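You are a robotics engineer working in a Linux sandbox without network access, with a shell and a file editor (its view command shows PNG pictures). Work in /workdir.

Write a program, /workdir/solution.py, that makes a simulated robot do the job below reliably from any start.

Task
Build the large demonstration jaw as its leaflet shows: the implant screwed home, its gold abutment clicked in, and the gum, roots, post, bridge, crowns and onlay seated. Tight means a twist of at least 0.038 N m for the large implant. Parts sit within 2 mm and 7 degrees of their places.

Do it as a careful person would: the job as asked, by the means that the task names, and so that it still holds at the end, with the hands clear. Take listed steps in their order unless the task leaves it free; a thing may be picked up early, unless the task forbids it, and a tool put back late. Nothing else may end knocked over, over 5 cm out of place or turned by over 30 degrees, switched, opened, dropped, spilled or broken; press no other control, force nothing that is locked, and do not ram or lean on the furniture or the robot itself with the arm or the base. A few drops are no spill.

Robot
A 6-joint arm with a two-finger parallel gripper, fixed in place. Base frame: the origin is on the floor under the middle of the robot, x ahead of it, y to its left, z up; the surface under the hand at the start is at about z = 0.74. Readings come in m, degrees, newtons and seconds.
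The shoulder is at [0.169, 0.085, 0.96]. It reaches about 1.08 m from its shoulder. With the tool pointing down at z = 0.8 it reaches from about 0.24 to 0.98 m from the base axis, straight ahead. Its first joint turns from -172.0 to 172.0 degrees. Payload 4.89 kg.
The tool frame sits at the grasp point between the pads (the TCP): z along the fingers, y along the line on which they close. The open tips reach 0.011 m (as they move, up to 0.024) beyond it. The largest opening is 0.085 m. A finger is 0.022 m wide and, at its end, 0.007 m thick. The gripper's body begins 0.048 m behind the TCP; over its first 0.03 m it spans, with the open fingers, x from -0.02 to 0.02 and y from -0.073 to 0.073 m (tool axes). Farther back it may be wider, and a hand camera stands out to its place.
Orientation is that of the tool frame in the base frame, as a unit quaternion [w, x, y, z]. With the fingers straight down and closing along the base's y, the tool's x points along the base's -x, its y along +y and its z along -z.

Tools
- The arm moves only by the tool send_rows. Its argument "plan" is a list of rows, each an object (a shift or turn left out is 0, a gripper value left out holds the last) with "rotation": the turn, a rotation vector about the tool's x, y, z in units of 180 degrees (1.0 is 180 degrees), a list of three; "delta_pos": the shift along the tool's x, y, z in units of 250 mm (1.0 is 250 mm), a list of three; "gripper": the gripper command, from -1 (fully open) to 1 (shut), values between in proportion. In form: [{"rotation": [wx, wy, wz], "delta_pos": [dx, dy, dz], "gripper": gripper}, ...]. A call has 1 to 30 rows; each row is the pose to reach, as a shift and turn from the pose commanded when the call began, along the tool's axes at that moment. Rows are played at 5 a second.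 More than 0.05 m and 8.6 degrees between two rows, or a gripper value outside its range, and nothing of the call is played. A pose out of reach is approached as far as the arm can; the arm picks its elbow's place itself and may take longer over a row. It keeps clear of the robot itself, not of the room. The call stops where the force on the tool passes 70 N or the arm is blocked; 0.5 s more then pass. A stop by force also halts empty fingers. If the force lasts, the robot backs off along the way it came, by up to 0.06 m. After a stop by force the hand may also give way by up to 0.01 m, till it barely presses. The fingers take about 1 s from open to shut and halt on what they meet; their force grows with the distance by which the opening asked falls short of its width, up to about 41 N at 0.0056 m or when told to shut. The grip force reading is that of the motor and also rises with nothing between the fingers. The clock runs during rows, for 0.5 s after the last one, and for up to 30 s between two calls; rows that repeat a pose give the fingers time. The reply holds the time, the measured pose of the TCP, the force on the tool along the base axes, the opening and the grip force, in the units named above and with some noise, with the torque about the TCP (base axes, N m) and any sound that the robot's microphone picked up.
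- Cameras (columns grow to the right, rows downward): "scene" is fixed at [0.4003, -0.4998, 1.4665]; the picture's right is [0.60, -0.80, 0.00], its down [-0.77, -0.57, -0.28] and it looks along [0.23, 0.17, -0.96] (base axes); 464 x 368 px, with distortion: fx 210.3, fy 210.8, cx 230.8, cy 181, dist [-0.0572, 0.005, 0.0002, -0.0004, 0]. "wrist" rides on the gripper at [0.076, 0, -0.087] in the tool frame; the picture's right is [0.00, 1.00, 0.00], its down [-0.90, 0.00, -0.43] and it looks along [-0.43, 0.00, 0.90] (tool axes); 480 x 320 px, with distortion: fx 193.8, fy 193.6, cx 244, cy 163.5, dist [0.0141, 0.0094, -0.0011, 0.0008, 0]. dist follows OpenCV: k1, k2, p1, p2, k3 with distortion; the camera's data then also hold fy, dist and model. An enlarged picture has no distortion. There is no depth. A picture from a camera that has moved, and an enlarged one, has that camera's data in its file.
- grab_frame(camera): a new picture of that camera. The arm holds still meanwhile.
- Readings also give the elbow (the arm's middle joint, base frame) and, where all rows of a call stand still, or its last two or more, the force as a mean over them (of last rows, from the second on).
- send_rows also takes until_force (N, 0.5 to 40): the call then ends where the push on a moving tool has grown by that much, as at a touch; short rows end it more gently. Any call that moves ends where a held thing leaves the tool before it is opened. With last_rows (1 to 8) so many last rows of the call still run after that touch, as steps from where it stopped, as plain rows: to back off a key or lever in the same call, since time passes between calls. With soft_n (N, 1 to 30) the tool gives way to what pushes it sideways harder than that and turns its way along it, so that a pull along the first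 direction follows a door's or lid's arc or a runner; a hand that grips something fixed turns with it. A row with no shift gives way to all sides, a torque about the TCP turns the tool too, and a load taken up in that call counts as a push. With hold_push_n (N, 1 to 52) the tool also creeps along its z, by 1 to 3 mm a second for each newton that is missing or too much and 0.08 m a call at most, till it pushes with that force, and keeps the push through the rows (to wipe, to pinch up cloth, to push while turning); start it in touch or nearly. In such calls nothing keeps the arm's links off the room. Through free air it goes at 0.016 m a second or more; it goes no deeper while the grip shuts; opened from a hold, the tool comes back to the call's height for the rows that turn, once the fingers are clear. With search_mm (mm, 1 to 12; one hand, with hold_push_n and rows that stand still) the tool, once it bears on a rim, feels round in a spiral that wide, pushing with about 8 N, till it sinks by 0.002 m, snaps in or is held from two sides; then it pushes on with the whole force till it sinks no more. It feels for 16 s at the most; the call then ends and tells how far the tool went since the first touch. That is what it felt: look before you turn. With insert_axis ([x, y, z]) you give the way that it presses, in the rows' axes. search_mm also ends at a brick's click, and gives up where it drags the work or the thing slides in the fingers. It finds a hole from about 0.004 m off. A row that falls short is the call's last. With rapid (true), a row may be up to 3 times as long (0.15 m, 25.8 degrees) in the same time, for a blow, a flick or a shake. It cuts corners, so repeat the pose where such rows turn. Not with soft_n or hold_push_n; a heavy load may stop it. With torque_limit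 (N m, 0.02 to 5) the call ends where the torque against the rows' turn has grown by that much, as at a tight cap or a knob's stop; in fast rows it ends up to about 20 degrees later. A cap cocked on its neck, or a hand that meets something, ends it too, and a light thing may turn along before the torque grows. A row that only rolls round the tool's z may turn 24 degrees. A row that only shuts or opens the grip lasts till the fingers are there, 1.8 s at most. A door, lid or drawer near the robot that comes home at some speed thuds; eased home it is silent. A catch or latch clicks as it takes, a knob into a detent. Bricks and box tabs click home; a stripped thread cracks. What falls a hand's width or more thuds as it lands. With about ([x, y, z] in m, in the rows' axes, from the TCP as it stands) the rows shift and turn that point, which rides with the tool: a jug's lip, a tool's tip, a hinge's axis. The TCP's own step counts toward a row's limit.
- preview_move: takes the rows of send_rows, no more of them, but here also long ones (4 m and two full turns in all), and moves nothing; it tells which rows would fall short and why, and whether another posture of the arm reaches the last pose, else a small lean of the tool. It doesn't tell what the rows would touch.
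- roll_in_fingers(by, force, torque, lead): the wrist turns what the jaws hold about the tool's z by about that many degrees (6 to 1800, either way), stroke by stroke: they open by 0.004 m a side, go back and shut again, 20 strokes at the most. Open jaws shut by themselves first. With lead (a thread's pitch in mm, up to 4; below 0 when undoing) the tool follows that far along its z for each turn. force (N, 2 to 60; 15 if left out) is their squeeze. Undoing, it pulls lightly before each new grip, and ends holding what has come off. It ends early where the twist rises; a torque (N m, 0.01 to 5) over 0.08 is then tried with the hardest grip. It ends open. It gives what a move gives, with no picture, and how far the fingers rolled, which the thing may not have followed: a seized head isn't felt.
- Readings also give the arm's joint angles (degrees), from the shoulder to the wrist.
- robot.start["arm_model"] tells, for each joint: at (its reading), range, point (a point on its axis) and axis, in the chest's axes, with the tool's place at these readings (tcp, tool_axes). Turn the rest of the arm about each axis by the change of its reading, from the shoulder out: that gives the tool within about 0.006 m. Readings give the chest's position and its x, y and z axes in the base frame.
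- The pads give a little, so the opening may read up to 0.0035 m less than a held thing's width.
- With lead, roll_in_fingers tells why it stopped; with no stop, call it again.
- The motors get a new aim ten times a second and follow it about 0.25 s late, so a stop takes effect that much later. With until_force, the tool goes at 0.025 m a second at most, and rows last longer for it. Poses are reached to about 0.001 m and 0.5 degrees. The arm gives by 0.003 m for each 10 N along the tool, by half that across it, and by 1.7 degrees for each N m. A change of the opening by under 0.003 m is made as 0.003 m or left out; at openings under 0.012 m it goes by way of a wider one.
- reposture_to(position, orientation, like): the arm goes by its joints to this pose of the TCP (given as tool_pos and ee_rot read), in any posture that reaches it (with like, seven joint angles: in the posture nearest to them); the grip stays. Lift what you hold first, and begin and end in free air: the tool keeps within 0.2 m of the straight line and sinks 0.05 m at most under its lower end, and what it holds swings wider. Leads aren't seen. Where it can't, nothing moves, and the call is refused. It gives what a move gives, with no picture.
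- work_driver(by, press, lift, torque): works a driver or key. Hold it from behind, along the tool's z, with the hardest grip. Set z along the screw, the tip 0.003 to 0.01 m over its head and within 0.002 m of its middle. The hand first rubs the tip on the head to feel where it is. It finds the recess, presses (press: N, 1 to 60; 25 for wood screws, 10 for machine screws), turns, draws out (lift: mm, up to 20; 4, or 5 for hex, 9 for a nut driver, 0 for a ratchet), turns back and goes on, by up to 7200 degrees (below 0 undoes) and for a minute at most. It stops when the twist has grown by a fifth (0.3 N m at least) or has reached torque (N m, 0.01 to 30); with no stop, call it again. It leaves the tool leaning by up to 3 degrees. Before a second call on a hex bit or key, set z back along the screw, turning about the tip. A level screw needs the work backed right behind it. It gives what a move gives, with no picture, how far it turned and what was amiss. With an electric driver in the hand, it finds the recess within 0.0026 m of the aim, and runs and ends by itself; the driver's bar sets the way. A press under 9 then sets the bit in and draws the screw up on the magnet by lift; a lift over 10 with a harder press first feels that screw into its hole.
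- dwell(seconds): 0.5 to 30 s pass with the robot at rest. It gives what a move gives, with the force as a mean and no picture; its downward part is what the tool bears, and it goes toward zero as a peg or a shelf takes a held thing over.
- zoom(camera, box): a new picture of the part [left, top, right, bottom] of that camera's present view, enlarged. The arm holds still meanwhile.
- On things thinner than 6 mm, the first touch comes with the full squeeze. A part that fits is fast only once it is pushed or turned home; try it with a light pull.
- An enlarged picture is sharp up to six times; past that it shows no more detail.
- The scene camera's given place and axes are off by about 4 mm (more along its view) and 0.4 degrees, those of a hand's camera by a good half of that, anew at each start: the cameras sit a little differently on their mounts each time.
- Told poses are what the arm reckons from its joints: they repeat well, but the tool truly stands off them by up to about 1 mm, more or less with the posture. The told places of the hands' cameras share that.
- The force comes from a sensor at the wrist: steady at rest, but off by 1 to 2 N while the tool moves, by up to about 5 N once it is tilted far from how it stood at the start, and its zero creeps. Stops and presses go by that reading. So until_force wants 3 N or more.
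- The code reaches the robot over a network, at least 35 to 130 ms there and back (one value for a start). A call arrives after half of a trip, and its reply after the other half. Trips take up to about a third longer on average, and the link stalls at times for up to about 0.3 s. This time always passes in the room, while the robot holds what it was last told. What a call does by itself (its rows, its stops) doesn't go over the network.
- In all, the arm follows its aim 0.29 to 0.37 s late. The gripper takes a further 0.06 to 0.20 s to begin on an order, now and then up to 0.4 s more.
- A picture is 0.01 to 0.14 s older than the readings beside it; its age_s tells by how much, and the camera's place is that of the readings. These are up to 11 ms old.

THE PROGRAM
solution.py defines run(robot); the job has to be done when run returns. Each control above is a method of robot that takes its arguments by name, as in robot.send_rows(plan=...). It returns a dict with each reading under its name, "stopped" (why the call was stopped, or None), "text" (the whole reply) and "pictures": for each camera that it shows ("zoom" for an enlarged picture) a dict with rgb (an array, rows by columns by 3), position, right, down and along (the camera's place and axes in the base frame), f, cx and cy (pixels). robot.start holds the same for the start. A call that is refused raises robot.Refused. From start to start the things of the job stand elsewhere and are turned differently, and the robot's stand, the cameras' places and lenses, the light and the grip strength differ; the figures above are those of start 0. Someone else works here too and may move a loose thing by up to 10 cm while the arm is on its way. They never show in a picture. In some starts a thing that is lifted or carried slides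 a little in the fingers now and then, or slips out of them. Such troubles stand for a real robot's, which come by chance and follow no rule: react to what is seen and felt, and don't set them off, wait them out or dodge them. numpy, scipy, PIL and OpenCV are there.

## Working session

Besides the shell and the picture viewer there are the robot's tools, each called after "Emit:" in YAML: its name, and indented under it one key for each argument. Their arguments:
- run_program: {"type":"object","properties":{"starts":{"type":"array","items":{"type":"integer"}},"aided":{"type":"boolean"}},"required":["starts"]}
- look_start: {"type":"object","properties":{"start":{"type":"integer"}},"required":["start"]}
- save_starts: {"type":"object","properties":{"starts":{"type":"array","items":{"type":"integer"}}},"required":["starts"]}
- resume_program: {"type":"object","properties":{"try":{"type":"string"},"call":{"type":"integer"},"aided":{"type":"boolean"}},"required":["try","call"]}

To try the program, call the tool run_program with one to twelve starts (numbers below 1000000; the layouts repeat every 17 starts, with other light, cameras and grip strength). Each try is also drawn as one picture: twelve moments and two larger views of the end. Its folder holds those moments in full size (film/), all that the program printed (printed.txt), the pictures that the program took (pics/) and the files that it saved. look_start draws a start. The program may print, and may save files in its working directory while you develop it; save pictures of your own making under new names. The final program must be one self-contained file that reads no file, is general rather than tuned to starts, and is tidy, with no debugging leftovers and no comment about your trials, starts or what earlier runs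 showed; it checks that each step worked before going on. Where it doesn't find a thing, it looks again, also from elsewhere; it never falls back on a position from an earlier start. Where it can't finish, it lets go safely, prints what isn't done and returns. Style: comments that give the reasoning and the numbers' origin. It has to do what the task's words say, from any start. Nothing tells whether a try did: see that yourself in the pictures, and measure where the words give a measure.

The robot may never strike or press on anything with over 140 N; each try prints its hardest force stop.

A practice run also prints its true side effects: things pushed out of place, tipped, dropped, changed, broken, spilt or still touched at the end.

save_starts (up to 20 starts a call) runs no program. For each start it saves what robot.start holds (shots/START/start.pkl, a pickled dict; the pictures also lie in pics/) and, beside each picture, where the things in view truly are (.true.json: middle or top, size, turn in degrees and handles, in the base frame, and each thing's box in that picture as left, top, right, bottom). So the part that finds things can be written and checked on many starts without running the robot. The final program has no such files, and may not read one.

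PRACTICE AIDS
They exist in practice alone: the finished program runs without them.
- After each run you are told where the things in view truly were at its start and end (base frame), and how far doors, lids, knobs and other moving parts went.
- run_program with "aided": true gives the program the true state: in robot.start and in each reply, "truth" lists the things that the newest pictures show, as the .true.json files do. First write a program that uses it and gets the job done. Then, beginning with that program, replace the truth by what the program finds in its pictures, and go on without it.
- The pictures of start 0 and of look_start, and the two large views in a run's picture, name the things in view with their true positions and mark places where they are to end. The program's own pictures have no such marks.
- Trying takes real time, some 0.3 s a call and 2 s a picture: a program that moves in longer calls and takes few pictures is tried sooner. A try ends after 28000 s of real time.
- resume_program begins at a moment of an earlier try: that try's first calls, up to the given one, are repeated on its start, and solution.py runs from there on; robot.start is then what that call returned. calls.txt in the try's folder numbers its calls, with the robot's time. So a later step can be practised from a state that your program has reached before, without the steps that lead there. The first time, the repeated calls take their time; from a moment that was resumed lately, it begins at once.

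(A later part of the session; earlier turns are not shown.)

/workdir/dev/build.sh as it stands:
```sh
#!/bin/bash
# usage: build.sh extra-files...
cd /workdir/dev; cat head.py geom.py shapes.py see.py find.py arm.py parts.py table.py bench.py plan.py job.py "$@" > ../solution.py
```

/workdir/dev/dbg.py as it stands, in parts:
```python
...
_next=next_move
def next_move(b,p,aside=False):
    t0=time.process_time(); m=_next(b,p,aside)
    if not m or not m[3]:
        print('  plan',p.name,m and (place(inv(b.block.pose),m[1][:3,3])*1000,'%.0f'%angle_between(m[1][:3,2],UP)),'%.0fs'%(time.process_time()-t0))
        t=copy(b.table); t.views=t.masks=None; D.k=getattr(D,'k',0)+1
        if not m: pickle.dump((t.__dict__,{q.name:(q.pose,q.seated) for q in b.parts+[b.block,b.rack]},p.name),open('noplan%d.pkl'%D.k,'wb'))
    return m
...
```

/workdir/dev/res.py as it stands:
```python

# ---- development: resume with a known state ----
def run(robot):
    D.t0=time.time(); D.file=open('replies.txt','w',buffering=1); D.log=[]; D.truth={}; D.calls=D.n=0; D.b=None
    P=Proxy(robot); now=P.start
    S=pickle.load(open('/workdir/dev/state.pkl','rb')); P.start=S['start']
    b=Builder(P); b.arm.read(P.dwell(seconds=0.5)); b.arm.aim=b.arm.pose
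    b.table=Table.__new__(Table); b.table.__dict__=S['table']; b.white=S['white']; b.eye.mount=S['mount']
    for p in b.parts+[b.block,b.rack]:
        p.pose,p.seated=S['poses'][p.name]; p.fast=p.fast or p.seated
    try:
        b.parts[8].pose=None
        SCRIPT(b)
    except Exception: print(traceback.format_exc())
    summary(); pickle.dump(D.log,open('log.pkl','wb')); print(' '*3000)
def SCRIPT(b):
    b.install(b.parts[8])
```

```bash
cd /workdir/dev; cat plan.py; cat job.py
```

```text
class Grasp(NamedTuple):
    tool: np.ndarray  # the tool's pose in the part's frame
    width: float  # of the part between the pads
    opening: float  # of the fingers on their way down


def grasps(part, pose, level):
    """Ways to take hold of a part at this pose, the best first. The pads close along a level line on two opposite
    sides, and the tool may lean about that line."""
    axis, middle = pose[:3, 2], part.shape.middle
    standing, hold = abs(axis[2]) > 0.95, place(pose, [middle[0], middle[1], part.grip])
    if standing:
        turns = (0, 180, 90, 270) + ((30, 210, 150, 330, 60, 240, 120, 300) if part.twins == ROUND else ())
        lines = [(rot(axis, turn) @ pose[:3, 1], hold) for turn in turns]
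    else:
        across = unit(np.cross(axis, UP))
        lines = [(side * across, point) for point in (hold, place(pose, middle)) for side in (1, -1)]
        if abs(axis[2]) < 0.15:  # end to end, where there is no room at its sides
            lines += [(np.cross(across, side * UP), place(pose, middle)) for side in (1, -1)]
    cloud = place(pose, part.shape.cloud)
    for lean, (y, hold), higher in product((0, 12, -12, 24, -24, 35, -35, 45, -45, 55, -55), lines, (0, 0.0015, 0.003)):
        if higher and hold[2] - level < 0.02:
            continue
        hold = hold + UP * higher  # out of the way of the rack's or the gum's top
        z = rot(y, lean) @ (-axis if axis[2] > 0.95 else -UP)
        z = unit(z - y * (y @ z))
        R = np.c_[np.cross(y, z), y, z]
        # The pads' lowest corner goes this far under the hold, but stays 2 mm over the table. The hold then lies
        # in the middle of the level line across the pad, whose half width is 11 mm.
        sin, cos = abs(R[2, 0]) + 1e-9, -R[2, 2]
        depth = min((part.depth if standing else 0.006) * cos + 0.011 * sin, hold[2] - level - 0.002)
        if depth < 0.0022:
            continue
        aside = max(0.0, 0.011 - depth / (2 * sin))
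        tips = hold + R @ [aside * np.sign(R[2, 0]), 0, (depth - (0.011 - aside) * sin) / cos]
        yield from closings(pose, cloud, tips, R)


def pinches(part, pose, level, lines, leans, inside=0.0015):
    """Any grasps that close along these level lines and will do to carry a fallen part, the surest first. The pads
    touch it at least so far inside their faces, at points that are opposite to within the 20 degrees that their
    friction safely holds."""
    cloud, middle = place(pose, part.shape.cloud), place(pose, part.shape.middle)
    bottom, top = max(cloud[:, 2].min(), level) + 0.0014, cloud[:, 2].max() - 0.004
    heights = np.linspace(bottom, top, 15 if part.shape is BRIDGE else 5)
    # The bridge would swing round in a grip that is askew to it.
    lines, scored = [line for line in lines if part.shape is not BRIDGE or not 0.1 < abs(line @ pose[:3, 0]) < 0.99], []
    for line, lean in product(lines, leans):
        z = rot(line, lean) @ -UP
        R = np.c_[np.cross(line, z), line, z]
        for aside, height in product(np.linspace(-1, 1, 19) * part.shape.radius, heights):
            tips = np.r_[middle[:2] + aside * unit(R[:2, 0]), height + 0.011 * abs(R[2, 0])]
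            x, y, z = ((cloud - tips) @ R).T
            inset = np.minimum(0.011 - np.abs(x), -z)
            between = y[inset > 0]
            if len(between) and np.ptp(between) > 0.008:
                touches = [(side * y > (side * between).max() - 0.0005) & (inset > inside) for side in (1, -1)]
                if all(touch.any() for touch in touches):
                    skew = cdist(*[np.c_[x[touch], z[touch]] for touch in touches]).min() / np.ptp(between)
                    sure = min(0.005, *[inset[touch].max() for touch in touches]) - 0.01 * skew - 1e-5 * abs(lean)
                    scored += [(sure - 0.01 * abs(aside), tips, R)] * bool(skew < 0.36)
    for _, tips, R in sorted(scored, key=first, reverse=True):
        yield from closings(pose, cloud, tips, R)


def closings(pose, cloud, tips, R):
    """The grasps with the fingertips here, centred on what lies between them: with room to spare, or with little."""
    x, y, z = ((cloud - tips) @ R).T
    gripped = y[(np.abs(x) < 0.011) & (z < 0)]
    centre, width = (gripped.max() + gripped.min()) / 2, np.ptp(gripped)
    # The fingers come straight down, so a leaning pad passes more of the part than it ends up on.
    slid = x + R[2, 0] / R[2, 2] * (0.002 - z)
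    passed = 2 * np.abs(y[(np.minimum(x, slid) < 0.014) & (np.maximum(x, slid) > -0.014) & (z < 0.002)] - centre).max()
    openings = [passed + spare for spare in (0.013, 0.007) if passed + spare < OPEN]
    # The open fingers just pass the bridge's length. The pads slide off its rounded ends if they take 1 mm less.
    if OPEN - 0.0012 < width and passed < OPEN:
        openings = [OPEN]
    return [Grasp(inv(pose) @ frame(tips + R @ [0, centre, -tip_reach(width)], R), width, gap) for gap in openings]


MILD, STEEP = 56.5, 72  # degrees that the tool may lean; at the latter the gripper's body is just over the table


class Planner:
    """Chooses the next move of a part, as (grasp, target, rise), or None. A part goes into the jaw only with the tool
    closing across the jaw, where the fingers pass its neighbours. If it can't be taken so, it is first stood in the
    rack or on the table, turned towards upright, or just carried to a better spot."""

    def __init__(self, bench, part, margin, lean, wanted=None):
        self.arm, self.table, self.block = bench.arm, bench.table, bench.block.pose
        self.part, self.margin, self.lean = part, margin, lean
        self.floor = self.table.floor(bench.bodies(part), margin)
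        self.room = self.table.distances((self.floor > self.table.level + MM) | ~self.table.top)
        # Spots near the block are best; the flat card at the table's end is a last resort.
        spots = self.table.peaks(np.minimum(self.room, 0.07 + self.room / 100), 0.04, 0)
        self.spots = sorted((spot for spot in spots if 0.4 < np.linalg.norm(spot[:2]) < 0.88), key=lambda spot:
                            np.linalg.norm(spot - self.block[:3, 3]) + 0.3 * self.table.card[self.table.cells(spot)])
        if wanted not in (None, part):  # a part that is cleared away goes beyond the hand's half width from it
            points = place(wanted.pose, wanted.shape.points)
            self.spots = [spot for spot in self.spots if cdist([spot], points).min() > 0.073]
        # At the seat the tool is upright, unless that is out of reach: leaning by 24 degrees, it gets 70 mm farther.
        upright = self.block @ part.seat @ frame(UP * (part.grip + 0.085), DOWN)
        self.seat_lean = 25 if self.arm.solve(upright) is None else 2.5
        self.slots = []
        if part.slot is not None and bench.rack.pose is not None:
            slot = bench.rack.pose @ part.slot
            if self.floor[self.table.cells(slot[:3, 3])] < bench.rack.pose[2, 3] + RACK.high[2] + 0.002:
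                self.slots = part.twins_of(slot, 8 if part.shape is POST else 2)  # the post's pin is round

    def rise_needed(self, pose, grasp, most=0.0):
        """How far over this pose the part must stay for the hand to keep 1.2 mm clear. None if that is over the most,
        if the tool leans too far, or by over 18 degrees sideways, or if the arm can't get there."""
        T = pose @ grasp.tool
        if abs(T[2, 1]) > 0.32 or T[2, 2] > -np.cos(np.radians(self.lean)):
            return None
        hand = hand_cloud(round(grasp.width / MM), round(grasp.opening / MM))
        for points in (hand[::41], hand):
            rise = 0.0012 - self.table.gap(self.floor, place(T, points))
            if rise > most:
                return None
        angles = self.arm.solve(shifted(T, UP * 0.06))
        if angles is None or self.table.gap(self.floor, self.arm.links(angles)) < 0.07:
            return None
        return max(rise, 0.0)

    def on_table(self, R, count=32):
        """Free places for the part, turned so in the block's frame, at eight headings. It may fall by 2 mm."""
        rest = self.part.shape.grounded(R)
        poses = (frame(spot, self.block[:3, :3] @ rot(UP, heading)) @ rest
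                 for spot in self.spots for heading in (0, 180, 90, 270, 45, 135, 225, 315))
        return list(islice(((pose, 0.002) for pose in poses if self.room_at(pose) > 0.012), count))

    def room_at(self, pose):
        """How far the part is from all else, as seen from above."""
        return self.room[self.table.cells(place(pose, self.part.shape.points))].min()

    def match(self, pose, holds, stations, leads_on=None):
        """The first of these grasps that takes the part to one of these (station, drop) with a way on from it."""
        dead = set()
        for grasp in holds:
            if len(dead) < len(stations) and self.rise_needed(pose, grasp) is not None:
                for number, (station, drop) in enumerate(stations):
                    rise = None if number in dead else self.rise_needed(station, grasp, drop)
                    if rise is not None:
                        if leads_on is None or leads_on(station):
                            return grasp, station, rise
                        dead.add(number)
        return None

    def seating(self, pose):
        part = self.part
        for grasp in grasps(part, pose, self.table.level):
            for seat in part.twins_of(self.block @ part.seat):
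                T = seat @ grasp.tool
                # Where the part nearly sits already, the fingers pass as they did when it was brought.
                there = pose is part.pose and part.near(seat) and abs(part.like(pose, seat)[:3, 1] @ seat[:3, 1]) > 0.93
                if (angle_between(T[:3, 2], -UP) < self.seat_lean and abs(T[:3, 1] @ self.block[:3, 1]) > 0.999
                        and self.arm.solve(shifted(T, UP * 0.06)) is not None
                        and (there or self.rise_needed(pose, grasp) is not None)):
                    return grasp, seat, 0.0
        return None

    def staging(self, pose):
        """Stand it where it can be taken to its seat from."""
        stations = [(slot, self.part.drop) for slot in self.slots] or self.on_table(np.eye(3))
        return self.match(pose, grasps(self.part, pose, self.table.level), stations, self.seating)

    def righting(self, pose):
        """Turn a fallen part about the line between the pads, as far as the hand can."""
        if tilt_of(pose) > 160:
            lines = [rot(UP, yaw_of(pose) + turn) @ EY for turn in range(0, 360, 45)]
        else:
            lines = [unit(np.cross(pose[:3, 2], UP))] * bool(tilt_of(pose) > 18)
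        holds = [list(pinches(self.part, pose, self.table.level, (line, -line), range(-70, 71, 7))) for line in lines]
        groups = [(rank, some, stations)
                  for line, some in zip(lines, holds) for rank, stations in self.turned(pose, line).items()]
        moves = (self.match(pose, some, stations) for _, some, stations in sorted(groups, key=first))
        return next(filter(None, moves), None)

    def turned(self, pose, line):
        """Stations by rank for a part turned about this line: its slot, or else the table, if it
        comes to lie more nearly upright there even when it sways by 10 degrees. The less it has to tip, the better."""
        part, tilt, groups = self.part, tilt_of(pose), defaultdict(list)
        for left in np.arange(0, tilt - 17, 7):
            if left <= part.slant:
                # It slants about the middle of its peg, raised so that its flange clears the rim.
                angle = np.radians(left)
                slant = np.r_[UP * part.shape.high[0] * np.sin(angle), -angle * line @ pose[:3, :3]]
                groups[-1, 0] += [(slot @ twist(slant, 0.004 * UP), part.drop) for slot in self.slots]
            ways = [self.block[:3, :3].T @ rot(line, tilt - left + sway) @ pose[:3, :3] for sway in (0, -10, 10)]
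            ends = [tilt_of(part.shape.settled(R)) for R in ways]
            if max(ends) < tilt - 25 and np.ptp(ends) < 25 and (part.slot is None or min(ends) > 80):
                groups[round(ends[0] / 25), abs(left - ends[0]) // 15] += self.on_table(ways[0])
        return groups

    def shifting(self, pose):
        """Carry it, more or less as it lies, to where one of the other moves can be made."""
        part, R = self.part, self.block[:3, :3].T @ pose[:3, :3]
        settled = np.copy if self.room_at(pose) > 0 else part.shape.settled  # if it leans on nothing, it lies stably

        def leads_on(station):
            lying = frame(np.r_[place(station, part.shape.middle)[:2], self.table.level])
            lying = lying @ part.shape.grounded(settled(station[:3, :3]))
            return self.seating(lying) or self.staging(lying) or (self.lean == STEEP and self.righting(lying))

        lines, level = [rot(UP, yaw_of(pose) + turn) @ EX for turn in range(0, 360, 15)], self.table.level
        inside = 0.003 if self.margin else 0.0015  # a pinch by the pads' very edges may squeeze it out: that comes last
        holds = chain(grasps(part, pose, level), pinches(part, pose, level, lines, range(-30, 31, 10), inside))
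        return self.match(pose, holds, self.on_table(settled(R)) + self.on_table(R), leads_on)

    def raking(self, pose):
        """(start, way) for the shut fingertips to push a part that can't be grasped 40 mm over the table: towards
        free room and the robot, and not into anything. They push as low as they can, and 4 mm under its top at most."""
        shape, table, hand = self.part.shape, self.table, hand_cloud(0, 0)
        cloud, middle, own = place(pose, shape.cloud), place(pose, shape.middle), table.drawn([(shape, pose)])
        if cloud[:, 2].min() > table.level + 0.005:
            return None
        both, own = np.maximum(self.floor, table.level + cv2.dilate(own, disc(1))), table.level + own

        def blocked(shift):
            return np.mean(self.room[table.cells(cloud + shift)] == 0)

        ways = [rot(UP, turn) @ EX * 0.04 for turn in range(0, 360, 15)]
        ways = [way for way in ways if all(blocked(way * share) <= blocked(0) for share in (0.25, 0.5, 1))]
        ways.sort(key=lambda way: 0.25 * np.linalg.norm(middle + way) - min(self.room[table.cells(middle + way)], 0.05))
        heights = np.linspace(table.level + 0.003, cloud[:, 2].max() - 0.004, 5)
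        for way, height, lean, turn in product(ways, heights, (0, 15, 30, 45), (0, 180, 90, 270)):
            R = rot(np.cross(outward(middle), UP), lean) @ np.c_[unit(way), np.cross(UP, unit(way)), UP]
            R = R @ rot(UP, turn) @ DOWN
            over = frame(np.r_[middle[:2], height - (hand @ R[2]).min()] - (R @ UP * tip_reach(0)) * [1, 1, 0], R)
            backs = (shifted(over, -unit(way) * back) for back in np.arange(0.01, shape.radius + 0.03, 0.003))
            start = next((T for T in backs if table.gap(both, place(T, hand)) > 0.0012), None)
            angles = None if start is None else self.arm.solve(shifted(start, UP * 0.06))
< truncated lines 236-257 >
...ng, righting, shifting = Planner.seating, Planner.staging, Planner.righting, Planner.shifting
    tiers = {MILD: [(seating, 2), (seating, 1), (staging, 2), (seating, 0), (staging, 1), (shifting, 2), (shifting, 1)],
             STEEP: [(righting, 2), (shifting, 2), (righting, 1), (shifting, 1), (staging, 0), (shifting, 0)]}
    for lean, kinds in tiers.items():
        for kind, margin in kinds:
            if part is wanted or kind is not seating:
                move = kind(Planner(bench, part, margin + part.bumps, lean, wanted), part.pose)
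                if move:
                    return *move, kind is seating
    return None


class Builder(Bench):
    """Takes the parts to their seats, one after the other."""

    def __init__(self, robot):
        super().__init__(robot)
        self.implant, self.abutment = self.parts[0], self.parts[7]

    def build(self):
        # Those of the last four that were set before a neighbour are looked at once more.
        for part in self.parts + self.parts[-4:-1]:
            self.install(part)

    def install(self, part):
        """Look at the part and move it, until it is seen to sit in its place."""
        part.seated, stale, troubles = False, False, 0
        for _ in range(20):
            try:
                if stale or part.pose is None:
                    self.let_go()
                    self.survey()
                    stale = False
                if part.pose is None:
                    part.not_at = []
                    raise Trouble("it was not found")
                self.inspect(part)
                if part.brought and not self.in_place(part) and part.near(self.seat_of(part)):
                    self.glance(self.block)  # it may have shifted as the part went in
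                if self.in_place(part):
                    part.seated = True
                    return
                self.advance(part)
            except (Trouble, self.robot.Refused) as trouble:
                print(f"{part.name}: {trouble}")
                stale, troubles = True, troubles + 1
                if troubles == 9:
                    break
        raise Trouble(f"the {part.name} could not be seated")

    def in_place(self, part):
        """A little inside the 2 mm and 7 degrees that are allowed."""
        shift, angle = part.off(self.seat_of(part))
        return part.fast and np.linalg.norm(shift) < 0.0018 and angle < 6

    def neighbours(self, part, within):
        """The loose parts so near to this one as seen from above, the nearest first."""
        tree = cKDTree(place(part.pose, part.shape.cloud)[:, :2])
        gaps = [(tree.query(place(other.pose, other.shape.cloud)[::3, :2])[0].min(), other) for other in self.parts
                if other.pose is not None and other not in (part, self.gum)
                and not other.seated and not self.in_rack(other, other.pose)]
        return [other for gap, other in sorted(gaps, key=first) if gap < within]

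    def advance(self, wanted):
        """One move towards the seat: of the part itself, or else of a loose one that lies on it or is in the way of
        the fingers, or in the way of such a one. If none can be grasped, the part is pushed into the open."""
        queue = (wanted is self.gum and self.neighbours(wanted, 0.003)) or [wanted]
        for part in queue:
            if part is not wanted:
                self.inspect(part)
            move = next_move(self, part, wanted)
            if move:
                break
            queue += [other for other in self.neighbours(part, 0.045) if other not in queue]
        else:
            return self.rake(wanted)
        grasp, target, rise, final = move
        self.take_hold(part, grasp)
        if final:
            self.seat(part, target)
        else:
            self.lift()
            self.put(target, rise)

    # The hand's steps

    def descend(self, T):
        """Feel the way down to T, the last 60 mm straight down. Returns whether something was met first."""
        above = shifted(T, UP * np.clip(self.arm.aim[2, 3] - T[2, 3], 0, 0.06))
        return self.arm.feel(above) or self.arm.feel(T)

    def take_hold(self, part, grasp):
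        self.go(self.over(part.pose @ grasp.tool, grasp.opening), grasp.opening)
        self.glance(part)
        T = part.pose @ grasp.tool
        if self.descend(T) and np.linalg.norm((self.arm.pose - T)[:3, 3]) > 0.0015:
            part.bumps += 1
            raise Trouble(f"the fingers met something beside the {part.name}")
        self.arm.set_opening(0)
        # The pads give by up to 3.5 mm. A fallen part may be caught by a cusp that its shape leaves out.
        if not -0.0045 < self.arm.opening - grasp.width < (0.0015 if tilt_of(part.pose) < 18 else 0.004):
            self.arm.set_opening(grasp.opening)
            raise Trouble(f"the fingers did not close on the {part.name}")
        part.guessed, part.not_at, part.misses, part.bumps = False, [], 0, 0
        # The pads centre it between them; along them it stays where it was.
        self.held, self.grip = part, shifted(inv(grasp.tool), (inv(self.arm.pose) @ T)[:3, 3] * [1, 0, 1])

    def rake(self, part):
        push = Planner(self, part, part.bumps, MILD).raking(part.pose)
        if push is None:
            part.lose()
            raise Trouble("there is no way to take hold of it")
        start, way = push
        self.go(self.over(start, 0), 0)
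        if self.descend(start) and np.linalg.norm((self.arm.pose - start)[:3, 3]) > 0.004:
            part.bumps += 1
            raise Trouble(f"the fingers met something beside the {part.name}")
        self.arm.feel(shifted(start, way))
        self.arm.line(shifted(self.arm.aim, -0.1 * way))
        self.rise()
        part.pose, part.bumps = shifted(part.pose, 0.8 * way), 0

    def lift(self):
        """Straight up out of a hole, and on into free air."""
        free = self.over(self.arm.aim)
        out = shifted(self.arm.aim, UP * min(free[2, 3] - self.arm.aim[2, 3], 0.06))
        stopped = self.arm.feel(out, 5)
        if stopped:
            self.arm.set_opening(0)  # a slip stops the arm too, before the fingers have had time to shut
        self.check_hold()
        if stopped and out[2, 3] - self.arm.pose[2, 3] > 0.004:
            self.release()
            raise Trouble("it is stuck")
        self.arm.follow([free])

    def check_hold(self):
        """Every part is over 10 mm wide."""
        if self.arm.opening < 0.006:
            self.held.pose = self.held = None
            raise Trouble("it slipped out of the fingers")

    def measure_grip(self):
        """How the part sits in the fingers. It may have slid along the pads, or turned about the line between them.
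        It is taken to have done so only if that matches clearly better."""
        self.check_hold()
        part, tool = self.held, self.arm.pose
        views, options = [self.eye.take_of(part.shape, tool @ self.grip, 0.012)], {"axes": tool[:3, :3]}
        slid = {(0.7, 0.3, 0.4, 0.5, 2, 0.7): 0, (0.5, 0.3, 4, 0.5, 2, 0.7): 0.03, (1.5, 1.2, 1.5, 3, 6, 3): 0.12}
        found = [refit(part.shape, tool @ self.grip, views, (), slid, **options)]
        for turn, slide in product(range(-40, 41, 10), (0, 0.006, 0.012)):
            pose = shifted(tool @ self.swung(turn), -UP * slide)
            found.append(refit(part.shape, pose, views, (), {(3, 0.3, 4, 0.5, 8, 0.7): 0.12 + 5 * slide}, **options))
        self.grip = inv(tool) @ part.like(max(found, key=first)[1], tool @ self.grip)

    def bring(self, target, bar):
        """Carry the part over its target, and measure it and the block or rack afresh. Returns the target as it
        then is. The gum would hide the block, so the look is from 70 mm beside it."""
        if bar is not None:
            aside = target[:3, 1] * (0.07 if self.held is self.gum else 0)
            self.go(self.over(shifted(target, aside) @ inv(self.grip)))
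            on_bar = inv(bar.pose) @ target
            self.glance(bar)
            target = bar.pose @ on_bar
        if bar is None or self.held is self.gum:
            self.go(self.over(target @ inv(self.grip)))
        self.measure_grip()
        return target

    def height_over(self, target):
        return (self.arm.pose @ self.grip - target)[2, 3]

    def lower(self, target, short, slack=0.002):
        """Lower the part until it bears, or to so far short of the target. Returns whether it got there. If it lands
        on a rim it is tried beside that, in steps of the holes' play; feeling round under load would drag the light
        block or rack along."""
        # If the part has turned in the fingers, the hand leans more than was planned. Its pads pass in any case.
        hand = hand_cloud(*[round(self.arm.opening / MM)] * 2)
        body = place(shifted(target, UP * short) @ inv(self.grip), hand[hand[:, 2] < -0.016])
        if self.table.gap(self.table.floor(self.bodies()), body) < -0.002:
            raise Trouble("it has turned too far in the fingers")
        for x, y in ((0, 0), (1.3, 0), (-1.3, 0), (0, 1.3), (0, -1.3), (2.6, 0), (-2.6, 0)):
            T = shifted(target, UP * (short or -0.002)) @ inv(self.grip)
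            T = shifted(T, (x * np.cross(UP, T[:3, 1]) + y * T[:3, 1]) * MM)
            self.descend(T)
            if self.height_over(target) > short + slack:
                self.arm.feel(T, 9)
            self.check_hold()
            if self.height_over(target) <= short + slack:
                return True
            self.arm.line(shifted(self.arm.aim, UP * 0.005))
        return False

    def release(self):
        part, self.held = self.held, None
        part.pose = self.arm.pose @ self.grip
        room = OPEN - self.arm.opening
        self.arm.set_opening(self.arm.opening + min(room, 0.01))
        if room < 0.004:  # leaning pads that rose now would rub past its widest part and roll it over
            self.arm.feel(self.arm.aim @ frame(-UP * 0.015))
        self.rise()

    def put(self, target, rise=0.0):
        """Stand the part in the rack or on the table."""
        part = self.held
        rack = self.rack if self.in_rack(part, target) else None
        target = self.bring(target, rack)
        if not self.lower(target, rise, 0.003):
            raise Trouble(f"the {part.name} could not be put down")
        if rack:
            self.sight(rack)  # nothing is let go over a hole that has gone
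        self.release()
        part.pose = target

    def in_rack(self, part, pose):
        return any(np.linalg.norm((hole - pose)[:3, 3]) < 0.008 for hole in self.holes(part))

    def seat(self, part, target):
        part.brought = True
        if not (part.catch and part.near(target)):
            self.insert(target)
            target = part.like(self.seat_of(part), target)
        T = self.arm.pose
        # Turned in the fingers, the implant can't be rolled about its axis. It is left in its socket for a new grasp.
        if part is self.implant and angle_between(T[:3, 2], -UP) > 3.5:
            return self.release()
        if part is self.implant:
            self.screw()
        if part is self.abutment:
            self.click(target)
        part.fast = True
        self.release()
        part.pose = target

    def insert(self, target):
        for _ in range(3):
            self.lift()
            target = self.bring(target, self.block)
            # A root is let go a little early: the pads' lowest corner stays 1.5 mm over the gum.
            T = target @ inv(self.grip)
            corner = place(T, UP * tip_reach(self.arm.opening))[2] - 0.011 * abs(T[2, 0])
            short = max(0, self.gum.pose[2, 3] + GUM.high[2] + 0.0015 - corner) if self.gum.seated else 0
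            if self.lower(target, short, 0.002 + self.held.catch):
                self.sight(self.block)
                return
        raise Trouble("it did not go in")

    def screw(self):
        """The thread has three turns of 2 mm. Rolling lets go a few degrees short of the stop, so the hand then
        turns on until the twist is 0.07 N m, well over the 0.038 asked for, and 6 degrees more. That can't strip
        the thread: the pads slip first."""
        for degrees in (1200, 200, 200, 200):
            reply = self.arm.read(self.robot.roll_in_fingers(by=degrees, lead=2, torque=0.06, force=35))
            self.arm.aim = self.arm.pose
            if reply["stopped"]:
                self.arm.follow([self.arm.aim @ frame(R=rot(UP, min(0, 120 - self.arm.angles[5])))])
                self.arm.set_opening(0)
                if self.arm.play([self.arm.aim @ frame(R=rot(UP, turn)) for turn in range(1, 31)], torque_limit=0.07):
                    self.arm.play([self.arm.aim @ frame(R=rot(UP, turn)) for turn in (2, 4, 6, 6)])
                    return
        self.release()
        raise Trouble("it did not become tight")

    def click(self, target):
        """Push ever harder until the snap is heard; it lies only 1 mm higher before. The arm gives by 0.3 mm a newton,
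        so it aims that much deeper. No push fit takes over 45 N, so after the last push it is home if it is down."""
        for force in (12, 20, 28, 36, 44, 52):
            if force <= 40:
                deeper = shifted(target, -UP * (0.006 + force * 0.0003))
                self.arm.line(deeper @ inv(self.grip), step=0.004, rest=1, until_force=force)
            else:
                self.arm.play([self.arm.aim] * 15, hold_push_n=force)
            heard = "snap" in self.arm.reply["text"]
            self.arm.relax()
            if heard:
                return
        if self.height_over(target) > 0.0003:
            self.release()
            raise Trouble("it did not click in")

    def let_go(self):
        """Leave the hand empty and in free air. If there is no better way, what it holds is set down where it is."""
        try:
            if self.held is not None:
                self.check_hold()
                self.lift()
                self.put(*Planner(self, self.held, 0, STEEP).parking(inv(self.grip), self.arm.opening))
        except (Trouble, self.robot.Refused):
            if self.held is not None:
                self.arm.feel(shifted(self.arm.aim, -UP * 0.15))
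                self.release()
        if self.table is not None:
            self.rise()

    def retire(self):
        """With open fingers to 0.1 m over the work."""
        self.let_go()
        self.go(shifted(self.arm.aim, 0.1 * UP - 0.05 * outward(self.arm.aim[:3, 3])), OPEN)


def run(robot):
    builder = Builder(robot)
    try:
        builder.build()
        print("The jaw is built.")
    except (Trouble, robot.Refused) as trouble:
        print(f"Stopped: {trouble}. Not done:", ", ".join(part.name for part in builder.parts if not part.seated))
    for _ in range(3):
        try:
            return builder.retire()
        except (Trouble, robot.Refused) as trouble:
            print(f"The hand could not be drawn back: {trouble}")
```

```bash
cd /workdir/dev; sed -n 232,262p plan.py; cp state143.pkl state.pkl; sed -i 's/parts\[8\]/parts[9]/g' res.py; sed -i 's/def next_move(b,p,aside=False)/def next_move(b,p,aside)/' dbg.py; ./build.sh dbg.py res.py; cd ..; python -c "import solution; print('ok')"; tail -5 runs/058_start143/calls.txt; sed -n 415,430p runs/058_start143/calls.txt | cut -c1-150; cat dev/t_re.py
```

```text
            over = frame(np.r_[middle[:2], height - (hand @ R[2]).min()] - (R @ UP * tip_reach(0)) * [1, 1, 0], R)
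            backs = (shifted(over, -unit(way) * back) for back in np.arange(0.01, shape.radius + 0.03, 0.003))
            start = next((T for T in backs if table.gap(both, place(T, hand)) > 0.0012), None)
            angles = None if start is None else self.arm.solve(shifted(start, UP * 0.06))
            if angles is not None and table.gap(self.floor, self.arm.links(angles)) > 0.07:
                path = [place(start, hand) + way * share for share in (0.25, 0.5, 0.75, 1)]
                if table.gap(own, path[1]) < -0.003 and table.gap(self.floor, np.vstack(path)) > 0.0012:
                    return start, way
        return None

    def parking(self, tool, width):
        """(station, rise) for the part in the hand: where it came from, else upright, else as it is turned now."""
        grasp = Grasp(tool, width, width + 0.007)
        stations = [(self.part.pose, 0.002)] + [(slot, self.part.drop) for slot in self.slots]
        now = inv(self.block) @ self.arm.pose @ inv(tool)
        for station, drop in stations + self.on_table(np.eye(3)) + self.on_table(now[:3, :3]):
            rise = self.rise_needed(station, grasp, drop)
            if rise is not None:
                return station, rise
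        raise Trouble("there is no place to put it down")


def next_move(bench, part, wanted):
    """Few moves and mild leans are best, but a margin (in cells of 2 mm) is better than none, and it grows
    each time that the fingers have met something. Also returns whether the target is the seat."""
    seating, staging, righting, shifting = Planner.seating, Planner.staging, Planner.righting, Planner.shifting
    tiers = {MILD: [(seating, 2), (seating, 1), (staging, 2), (seating, 0), (staging, 1), (shifting, 2), (shifting, 1)],
             STEEP: [(righting, 2), (shifting, 2), (righting, 1), (shifting, 1), (staging, 0), (shifting, 0)]}
    for lean, kinds in tiers.items():
        for kind, margin in kinds:
            if part is wanted or kind is not seating:
ok
726 1330.2 s send_rows
727 1331.5 s send_rows
728 1331.6 s zoom
729 1348.5 s send_rows
730 1350.4 s send_rows
415 766.3 s send_rows
416 773.8 s send_rows
417 776.1 s send_rows
418 776.1 s zoom
419 778.3 s send_rows
420 782.4 s send_rows
421 783.8 s send_rows
422 785.5 s send_rows
423 786.9 s send_rows
424 788.0 s send_rows
425 795.4 s send_rows
426 795.4 s zoom
427 795.5 s zoom
428 797.6 s send_rows
429 797.7 s zoom
430 797.7 s zoom
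exec(open('/workdir/dev/off.py').read())
import json,glob
from t_calls import zoomfiles
k=int(sys.argv[1]); folder=f'058_start{k}'; Z=zoomfiles(folder)
B,seated,sweeps={139:(frame([.494,-.52,.7405],rot(UP,-94)),1,[(124,159,(160,162,164),1)]),143:(frame([.576,-.44,.7405],rot(UP,-88)),9,[(374,409,(410,412,414),9),(426,461,(462,464,466),9)])}[k]
class R: start=pickle.load(open(f'/workdir/shots/{k}/start.pkl','rb'))
b=Builder(R)
def pic(c,mount=np.eye(4),o=85):
    f=Z[c]; d=json.load(open(f[:-4]+'.json')); d['rgb']=cv2.imread(f)[...,::-1].copy()
    v=View(d); tool=v.told@inv(b.eye.in_tool)
    return View(d,v.told,mount,[(hand_shape(o),tool)])
W=[pic(c) for c in sorted(Z) if 3<c<56]
b.block.pose=B
assert b.locate(b.block,W[:24],B[:3,3])
W=facing(W[:24],B[:3,3]+UP*.03)+W[24:28]
b.align(W,[np.array([x,y,0])*MM for x,y in product((0,-5,5),repeat=2)])
b.align(W,[UP*(.7405-b.block.pose[2,3])]); print(b.block.pose[:3,3],b.eye.mount[:3,3]*1000)
b.white=np.median(tints(place(b.block.pose,RIM),W),0); mount=b.eye.mount
for p in b.parts[:seated]: p.pose,p.seated,p.fast=b.seat_of(p),True,True
for n,(lo,hi,close,i) in enumerate(sweeps):
    p=b.parts[i]
    V=[pic(c,mount) for c in sorted(Z) if lo<=c<=hi]
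    b.table=True; b.sweep=lambda blk:V; p.pose=None
    b.survey()
    C=[pic(c,mount) for c in close]; b.close_views=lambda part:C
    b.inspect(p); print('tilt',tilt_of(p.pose),'yaw',yaw_of(p.pose),p.middle*1000,p.guessed,support(p.shape,p.pose,C))
    t=copy(b.table); t.views=t.masks=None
    pickle.dump((t.__dict__,{q.name:(q.pose,q.seated) for q in b.parts+[b.block,b.rack]},p.name),open(f'/workdir/runs/{folder}/noplan{n}.pkl','wb'))
    fl=b.table.floor(b.bodies())-b.table.level; r,c=b.table.cells(p.middle)
    im=cv2.applyColorMap(np.uint8(np.clip(fl[r-70:r+70,c-70:c+70]/.12,0,1)*255),cv2.COLORMAP_JET); im=cv2.resize(im,None,fx=4,fy=4,interpolation=0)[::-1]
    cv2.imwrite(f'/workdir/dev/map{k}_{n}.png',im)
    print((fl[r,c-10:c+50]*1000).round().astype(int))
pickle.dump(dict(start=R.start,table=t.__dict__,white=b.white,mount=mount,poses={q.name:(q.pose,q.seated) for q in b.parts+[b.block,b.rack]}),open(f'/workdir/dev/state{k}.pkl','wb'))
```

```bash
cd /workdir; tail -20 solution.py; sed -n 460,472p runs/058_start143/calls.txt
```

```text
    summary()
    pickle.dump(D.log,open('log.pkl','wb'))
    print(' '*3000)

# ---- development: resume with a known state ----
def run(robot):
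    D.t0=time.time(); D.file=open('replies.txt','w',buffering=1); D.log=[]; D.truth={}; D.calls=D.n=0; D.b=None
    P=Proxy(robot); now=P.start
    S=pickle.load(open('/workdir/dev/state.pkl','rb')); P.start=S['start']
    b=Builder(P); b.arm.read(P.dwell(seconds=0.5)); b.arm.aim=b.arm.pose
    b.table=Table.__new__(Table); b.table.__dict__=S['table']; b.white=S['white']; b.eye.mount=S['mount']
    for p in b.parts+[b.block,b.rack]:
        p.pose,p.seated=S['poses'][p.name]; p.fast=p.fast or p.seated
    try:
        b.parts[9].pose=None
        SCRIPT(b)
    except Exception: print(traceback.format_exc())
    summary(); pickle.dump(D.log,open('log.pkl','wb')); print(' '*3000)
def SCRIPT(b):
    b.install(b.parts[9])
460 820.3 s zoom
461 851.2 s send_rows
462 851.4 s zoom
463 853.7 s send_rows
464 853.7 s zoom
465 856.3 s send_rows
466 856.4 s zoom
467 871.9 s send_rows
468 876.5 s send_rows
469 876.5 s zoom
470 876.5 s zoom
471 878.7 s send_rows
472 878.8 s zoom
```

Emit:
resume_program:
  try: "058_start143"
  call: 466
  aided: true

```text
start 143: the program ran to its end; ended at 1397 s after 228 calls; force stops 0; side effects: none; picture: runs/060_start143/film.png
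truly, at the start (base frame, m): demonstration jaw block middle [0.576, -0.44, 0.769], turned -88.0 degrees; gum strip middle [0.691, -0.418, 0.745], turned -89.0 degrees; hollow canine root middle [0.771, -0.42, 0.763], turned 167.0 degrees; premolar root middle [0.417, -0.486, 0.769], turned 53.0 degrees; molar root middle [0.415, -0.204, 0.769], turned -129.0 degrees; drilled molar middle [0.492, -0.186, 0.769], turned -152.0 degrees; core post middle [0.487, -0.363, 0.776], turned -91.0 degrees; molar onlay middle [0.481, -0.644, 0.779], turned -91.0 degrees; large bridge middle [0.587, -0.226, 0.753], turned 132.0 degrees; large pointed crown middle [0.757, -0.596, 0.756], turned 67.0 degrees; large implant crown middle [0.415, -0.667, 0.753], turned -161.0 degrees; large implant middle [0.695, -0.555, 0.747], turned 71.0 degrees; implant abutment middle [0.483, -0.551, 0.779], turned -91.0 degrees; blue mailer right inner wall middle [0.53, -0.087, 0.741], turned to 0.0 degrees (shut 90.0, open 0.0); address label middle [0.672, -0.145, 0.815], turned -90.0 degrees; blue mailer right front ear middle [0.443, -0.016, 0.741], turned to -0.0 degrees (shut 90.0, open 0.0)
truly, at the end (base frame, m): demonstration jaw block middle [0.576, -0.439, 0.769], turned -88.0 degrees; gum strip middle [0.576, -0.439, 0.797], turned -88.0 degrees; hollow canine root middle [0.574, -0.369, 0.784], turned 91.0 degrees; premolar root middle [0.575, -0.417, 0.79], turned -89.0 degrees; drilled molar middle [0.578, -0.508, 0.79], turned -89.0 degrees; molar onlay middle [0.481, -0.644, 0.779], turned -91.0 degrees; large bridge middle [0.576, -0.449, 0.82], turned -88.0 degrees; large pointed crown middle [0.574, -0.369, 0.822], turned -88.0 degrees; large implant crown middle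 [0.415, -0.667, 0.753], turned -161.0 degrees; large implant middle [0.574, -0.393, 0.786], turned 95.0 degrees; implant abutment middle [0.574, -0.393, 0.81], turned -89.0 degrees; root rack middle [0.485, -0.48, 0.758], turned -91.0 degrees; address label middle [0.672, -0.145, 0.815], turned -90.0 degrees; label feeder middle [0.706, -0.145, 0.777], turned -90.0 degrees; blue mailer right inner wall middle [0.53, -0.087, 0.741], turned to 0.0 degrees (shut 90.0, open 0.0); blue mailer right wall top middle [0.53, -0.055, 0.741], turned to 0.0 degrees (shut 90.0, open 0.0)
truly, parts that move: blue mailer right inner wall turns from 90 (shut) to 0 (open) degrees: 0 at the start, 0 to 0 on the way, 0 at the end; blue mailer right front ear turns from 90 (shut) to 0 (open) degrees: -0 at the start, -0 to -0 on the way, -0 at the end; blue mailer right outer wall turns from 90 (shut) to 0 (open) degrees: -0 at the start, -0 to -0 on the way, -0 at the end; blue mailer front wall turns from 90 (shut) to 0 (open) degrees: 0 at the start, 0 to 0 on the way, 0 at the end; blue mailer right wall top turns from 90 (shut) to 0 (open) degrees: 0 at the start, 0 to 0 on the way, 0 at the end; blue mailer right back ear turns from 90 (shut) to 0 (open) degrees: 0 at the start, 0 to 0 on the way, 0 at the end; blue mailer right lid wing turns from 90 (shut) to 0 (open) degrees: 0 at the start, 0 to 0 on the way, 0 at the end; blue mailer back wall turns from 90 (shut) to 0 (open) degrees: -0 at the start, -0 to -0 on the way, -0 at the end
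```

```bash
cd /workdir; cat runs/060_start143/printed.txt | cut -c1-260
```

```text
survey 38 #1 mount [-0.4 -1.6 -2.9] level 740.50 []
 inspect pointed crown ['36/37', '30/38', '50/53', '46/46', '53/53', '45/46'] [233.8 254.    8. ] err [-0.2  0.5  1.5] yaw -0 tilt 119/119 call 44
  plan pointed crown (array([-11.9,  76.9,  15.9]), '119') 12s
  glance pointed crown ['61'] [-0.4 -0.5 -0. ] 0.78
  hold 31.9 of 22.1 lean 30 call 52
pointed crown: the fingers did not close on the pointed crown
survey 89 #2 mount [-0.4 -1.6 -2.9] level 740.50 [('pointed crown', 'err [-4.7  7.5  4.6] yaw -105 tilt 119/73')]
 inspect pointed crown ['51/50', '34/41', '67/68', '50/52', '68/68', '51/52'] [239.9 256.4   7.2] err [0.7 0.7 0.7] yaw -2 tilt 119/117 call 95
  plan pointed crown None 5s
   ## MOVED large pointed crown [-26.  14.   0.] tilt 119 call 100
 inspect pointed crown ['52/52', '48/43', '53/54', '48/44', '54/54', '50/45'] [225.1 229.6   7.5] err [-0.5  0.7  1. ] yaw 0 tilt 119/118 call 112
  plan pointed crown (array([64.6, 75.8, 15.4]), '118') 14s
  glance pointed crown ['63'] [ 0.5 -0.8  0. ] 2.04
  hold 44.8 of 31.7 lean 30 call 120
pointed crown: the fingers did not close on the pointed crown
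survey 158 #3 mount [-0.4 -1.6 -2.9] level 740.50 []
 inspect pointed crown ['55/60', '46/52', '59/60', '53/52', '59/60', '53/53'] [225.9 239.6   7.2] err [0.6 1.3 0.7] yaw 2 tilt 120/118 call 164
  plan pointed crown (array([ 37.3, 102.1,  15.2]), '118') 17s
  glance pointed crown ['67'] [-1.3 -1.6  0. ] 0.39
  hold 20.7 of 22.0 lean 24 call 170
  in hand ['50/45/56'] [-0.5  0.5 -0.1] [ 0.   0.1 -0.2] err [ 1.  -0.1  0.3] yaw 3 tilt 119/118
  lower True [ 0.4 -0.1  0. ] short 0.0 [ 0.2 -0.6  0.6] call 176
 inspect pointed crown ['67/68', '46/49', '69/68', '47/48', '69/68', '46/48'] [ 25.1 108.3   7.8] err [1.4 0.1 1.3] yaw 1 tilt 120/119 call 185
  plan pointed crown (array([-29.3, 145.3,   3. ]), '14') 15s
  glance pointed crown ['71'] [ 0.4  0.6 -0. ] 0.76
  hold 21.3 of 22.0 lean 35 call 191
  in hand ['53/48/79'] [0.2 1.4 0.6] [0.6 1.1 1.7] err [ 0.8 -1.2  0.4] yaw -2 tilt 15/13
  lower True [-0.2 -0.1  0.7] short 0.1 [ 1.9 -3.8  2.5] call 197
 inspect pointed crown ['13/15', '14/14', '66/66', '47/49', '48/66', '32/47'] [-25.1 140.   15.2] err [ 0.7 -0.8 -0.3] yaw -1 tilt 0/1 call 206
  glance pointed crown ['69'] [1.1 1.8 0. ] 0.31
  hold 24.9 of 25.0 lean 2 call 212
  glance block ['66'] [ 0.3 -1.2  0. ] 0.11
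  in hand ['34/32/70'] [ 0.6  1.8 -0. ] [1.9 0.2 0.2] err [ 1.6 -0.5  1. ] yaw -1 tilt 4/2
  lower True [ 0.   0.2 -0.1] short 0.0 [-0.4  0.4  1.2] call 219
  sight block ['56'] [ 0.4  0.1 -0. ]
 inspect pointed crown ['75/76', '49/51'] seat [ 0.1 -0.9  0.1] 0.9 err [ 0.9 -0.5  1.4] yaw 0 tilt 0/1 call 228
== pointed crown True call 228 t 1397 real 477
END implant [-0.1 -0.4 -0. ] -177.0 0
END gum [ 0.   0.  -0.2] 0.0 0
END canine root [-0.   0.4 -0.5] 179.0 0
END premolar root [ 0.1 -0.2 -1.1] -1.0 0
END molar root [ 0.5 -0.3 -1.2] -180.0 0
END drilled molar [ 0.1 -0.1 -1.1] -1.0 0
END post [ 1.   0.4 -0.7] -1.0 0
END abutment [-0.1 -0.4 -1.5] -1.0 0
END bridge [ 0.4 -0.5  0.1] 0.0 0
END pointed crown [-0.1 -0.6 -1.3] 0.0 0
END implant crown [ 268.1 -169.1  -68.5] -73.0 0
END onlay [ 132.6 -102.2  -44.8] -3.0 0
                                                                                                                                                                                                                                                                    
```

View /workdir/runs/060_start143/film.png

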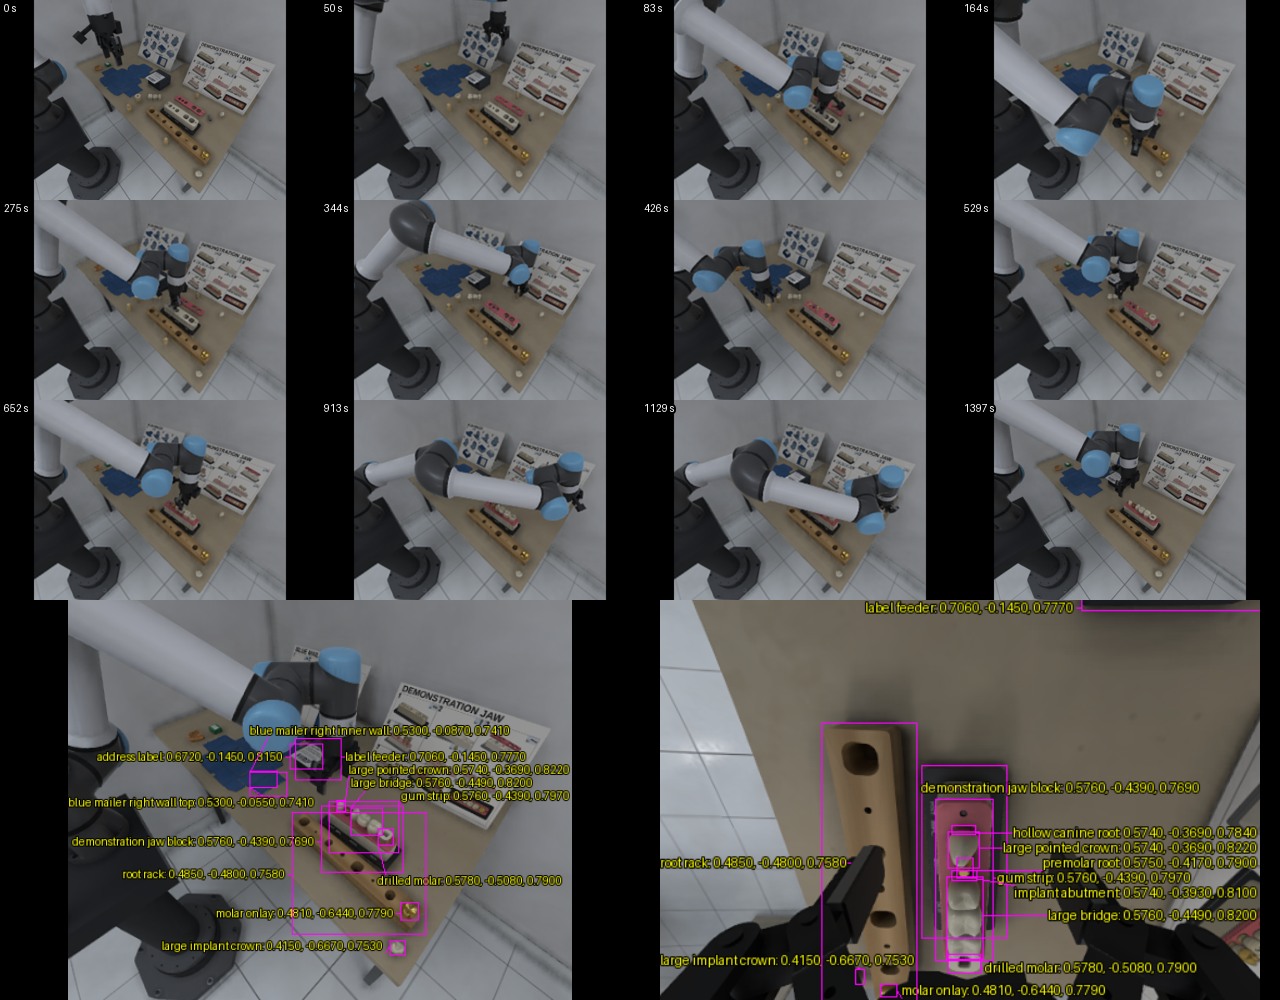

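```bash
cd /workdir/dev; ./build.sh; cd ..; awk 'length>120' solution.py; python -c "import solution; print('ok')"; wc solution.py; grep -n "pickle\|open(\|truth\|imwrite" solution.py; cp solution.py dev/cand_061.py.txt; diff dev/good_058.py.txt solution.py
```

```text
ok
  1998  14190 108085 solution.py
979,980c979,985
<         """The level of all that stands on the table, these bodies too, widened by so many cells."""
<         return self.level + cv2.dilate(np.maximum(self.heights, self.drawn(bodies)), disc(margin))
---
>         """The level of all that stands on the table, these bodies too, widened by so many cells. With no margin,
>         anything over 60 mm wide is taken to slope as the leaflet does, which rises by 265 mm in 193."""
>         heights = self.heights
>         if not margin:
>             inside = self.distances(heights == 0)
>             heights = np.where(self.distances(inside > 0.03) < 0.05, np.minimum(heights, 0.006 + 1.5 * inside), heights)
>         return self.level + cv2.dilate(np.maximum(heights, self.drawn(bodies)), disc(margin))
1517c1522
<     def __init__(self, bench, part, margin, lean):
---
>     def __init__(self, bench, part, margin, lean, wanted=None):
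1525a1531,1533
>         if wanted not in (None, part):  # a part that is cleared away goes beyond the hand's half width from it
>             points = place(wanted.pose, wanted.shape.points)
>             self.spots = [spot for spot in self.spots if cdist([spot], points).min() > 0.073]
1635a1644,1672
>     def raking(self, pose):
>         """(start, way) for the shut fingertips to push a part that can't be grasped 40 mm over the table: towards
>         free room and the robot, and not into anything. They push as low as they can, and 4 mm under its top at most."""
>         shape, table, hand = self.part.shape, self.table, hand_cloud(0, 0)
>         cloud, middle, own = place(pose, shape.cloud), place(pose, shape.middle), table.drawn([(shape, pose)])
>         if cloud[:, 2].min() > table.level + 0.005:
>             return None
>         both, own = np.maximum(self.floor, table.level + cv2.dilate(own, disc(1))), table.level + own
> 
>         def blocked(shift):
>             return np.mean(self.room[table.cells(cloud + shift)] == 0)
> 
>         ways = [rot(UP, turn) @ EX * 0.04 for turn in range(0, 360, 15)]
>         ways = [way for way in ways if all(blocked(way * share) <= blocked(0) for share in (0.25, 0.5, 1))]
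>         ways.sort(key=lambda way: 0.25 * np.linalg.norm(middle + way) - min(self.room[table.cells(middle + way)], 0.05))
>         heights = np.linspace(table.level + 0.003, cloud[:, 2].max() - 0.004, 5)
>         for way, height, lean, turn in product(ways, heights, (0, 15, 30, 45), (0, 180, 90, 270)):
>             R = rot(np.cross(outward(middle), UP), lean) @ np.c_[unit(way), np.cross(UP, unit(way)), UP]
>             R = R @ rot(UP, turn) @ DOWN
>             over = frame(np.r_[middle[:2], height - (hand @ R[2]).min()] - (R @ UP * tip_reach(0)) * [1, 1, 0], R)
>             backs = (shifted(over, -unit(way) * back) for back in np.arange(0.01, shape.radius + 0.03, 0.003))
>             start = next((T for T in backs if table.gap(both, place(T, hand)) > 0.0012), None)
>             angles = None if start is None else self.arm.solve(shifted(start, UP * 0.06))
>             if angles is not None and table.gap(self.floor, self.arm.links(angles)) > 0.07:
>                 path = [place(start, hand) + way * share for share in (0.25, 0.5, 0.75, 1)]
>                 if table.gap(own, path[1]) < -0.003 and table.gap(self.floor, np.vstack(path)) > 0.0012:
>                     return start, way
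>         return None
> 
1648c1685
< def next_move(bench, part, aside=False):
---
> def next_move(bench, part, wanted):
1656,1658c1693,1696
<             move = not (aside and kind is seating) and kind(Planner(bench, part, margin + part.bumps, lean), part.pose)
<             if move:
<                 return *move, kind is seating
---
>             if part is wanted or kind is not seating:
>                 move = kind(Planner(bench, part, margin + part.bumps, lean, wanted), part.pose)
>                 if move:
>                     return *move, kind is seating
1715c1753
<         the fingers, or in the way of such a one."""
---
>         the fingers, or in the way of such a one. If none can be grasped, the part is pushed into the open."""
1720c1758
<             move = next_move(self, part, aside=part is not wanted)
---
>             move = next_move(self, part, wanted)
1725,1726c1763
<             wanted.lose()
<             raise Trouble("there is no way to take hold of it")
---
>             return self.rake(wanted)
1756a1794,1808
> 
>     def rake(self, part):
>         push = Planner(self, part, part.bumps, MILD).raking(part.pose)
>         if push is None:
>             part.lose()
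>             raise Trouble("there is no way to take hold of it")
>         start, way = push
>         self.go(self.over(start, 0), 0)
>         if self.descend(start) and np.linalg.norm((self.arm.pose - start)[:3, 3]) > 0.004:
>             part.bumps += 1
>             raise Trouble(f"the fingers met something beside the {part.name}")
>         self.arm.feel(shifted(start, way))
>         self.arm.line(shifted(self.arm.aim, -0.1 * way))
>         self.rise()
>         part.pose, part.bumps = shifted(part.pose, 0.8 * way), 0
```

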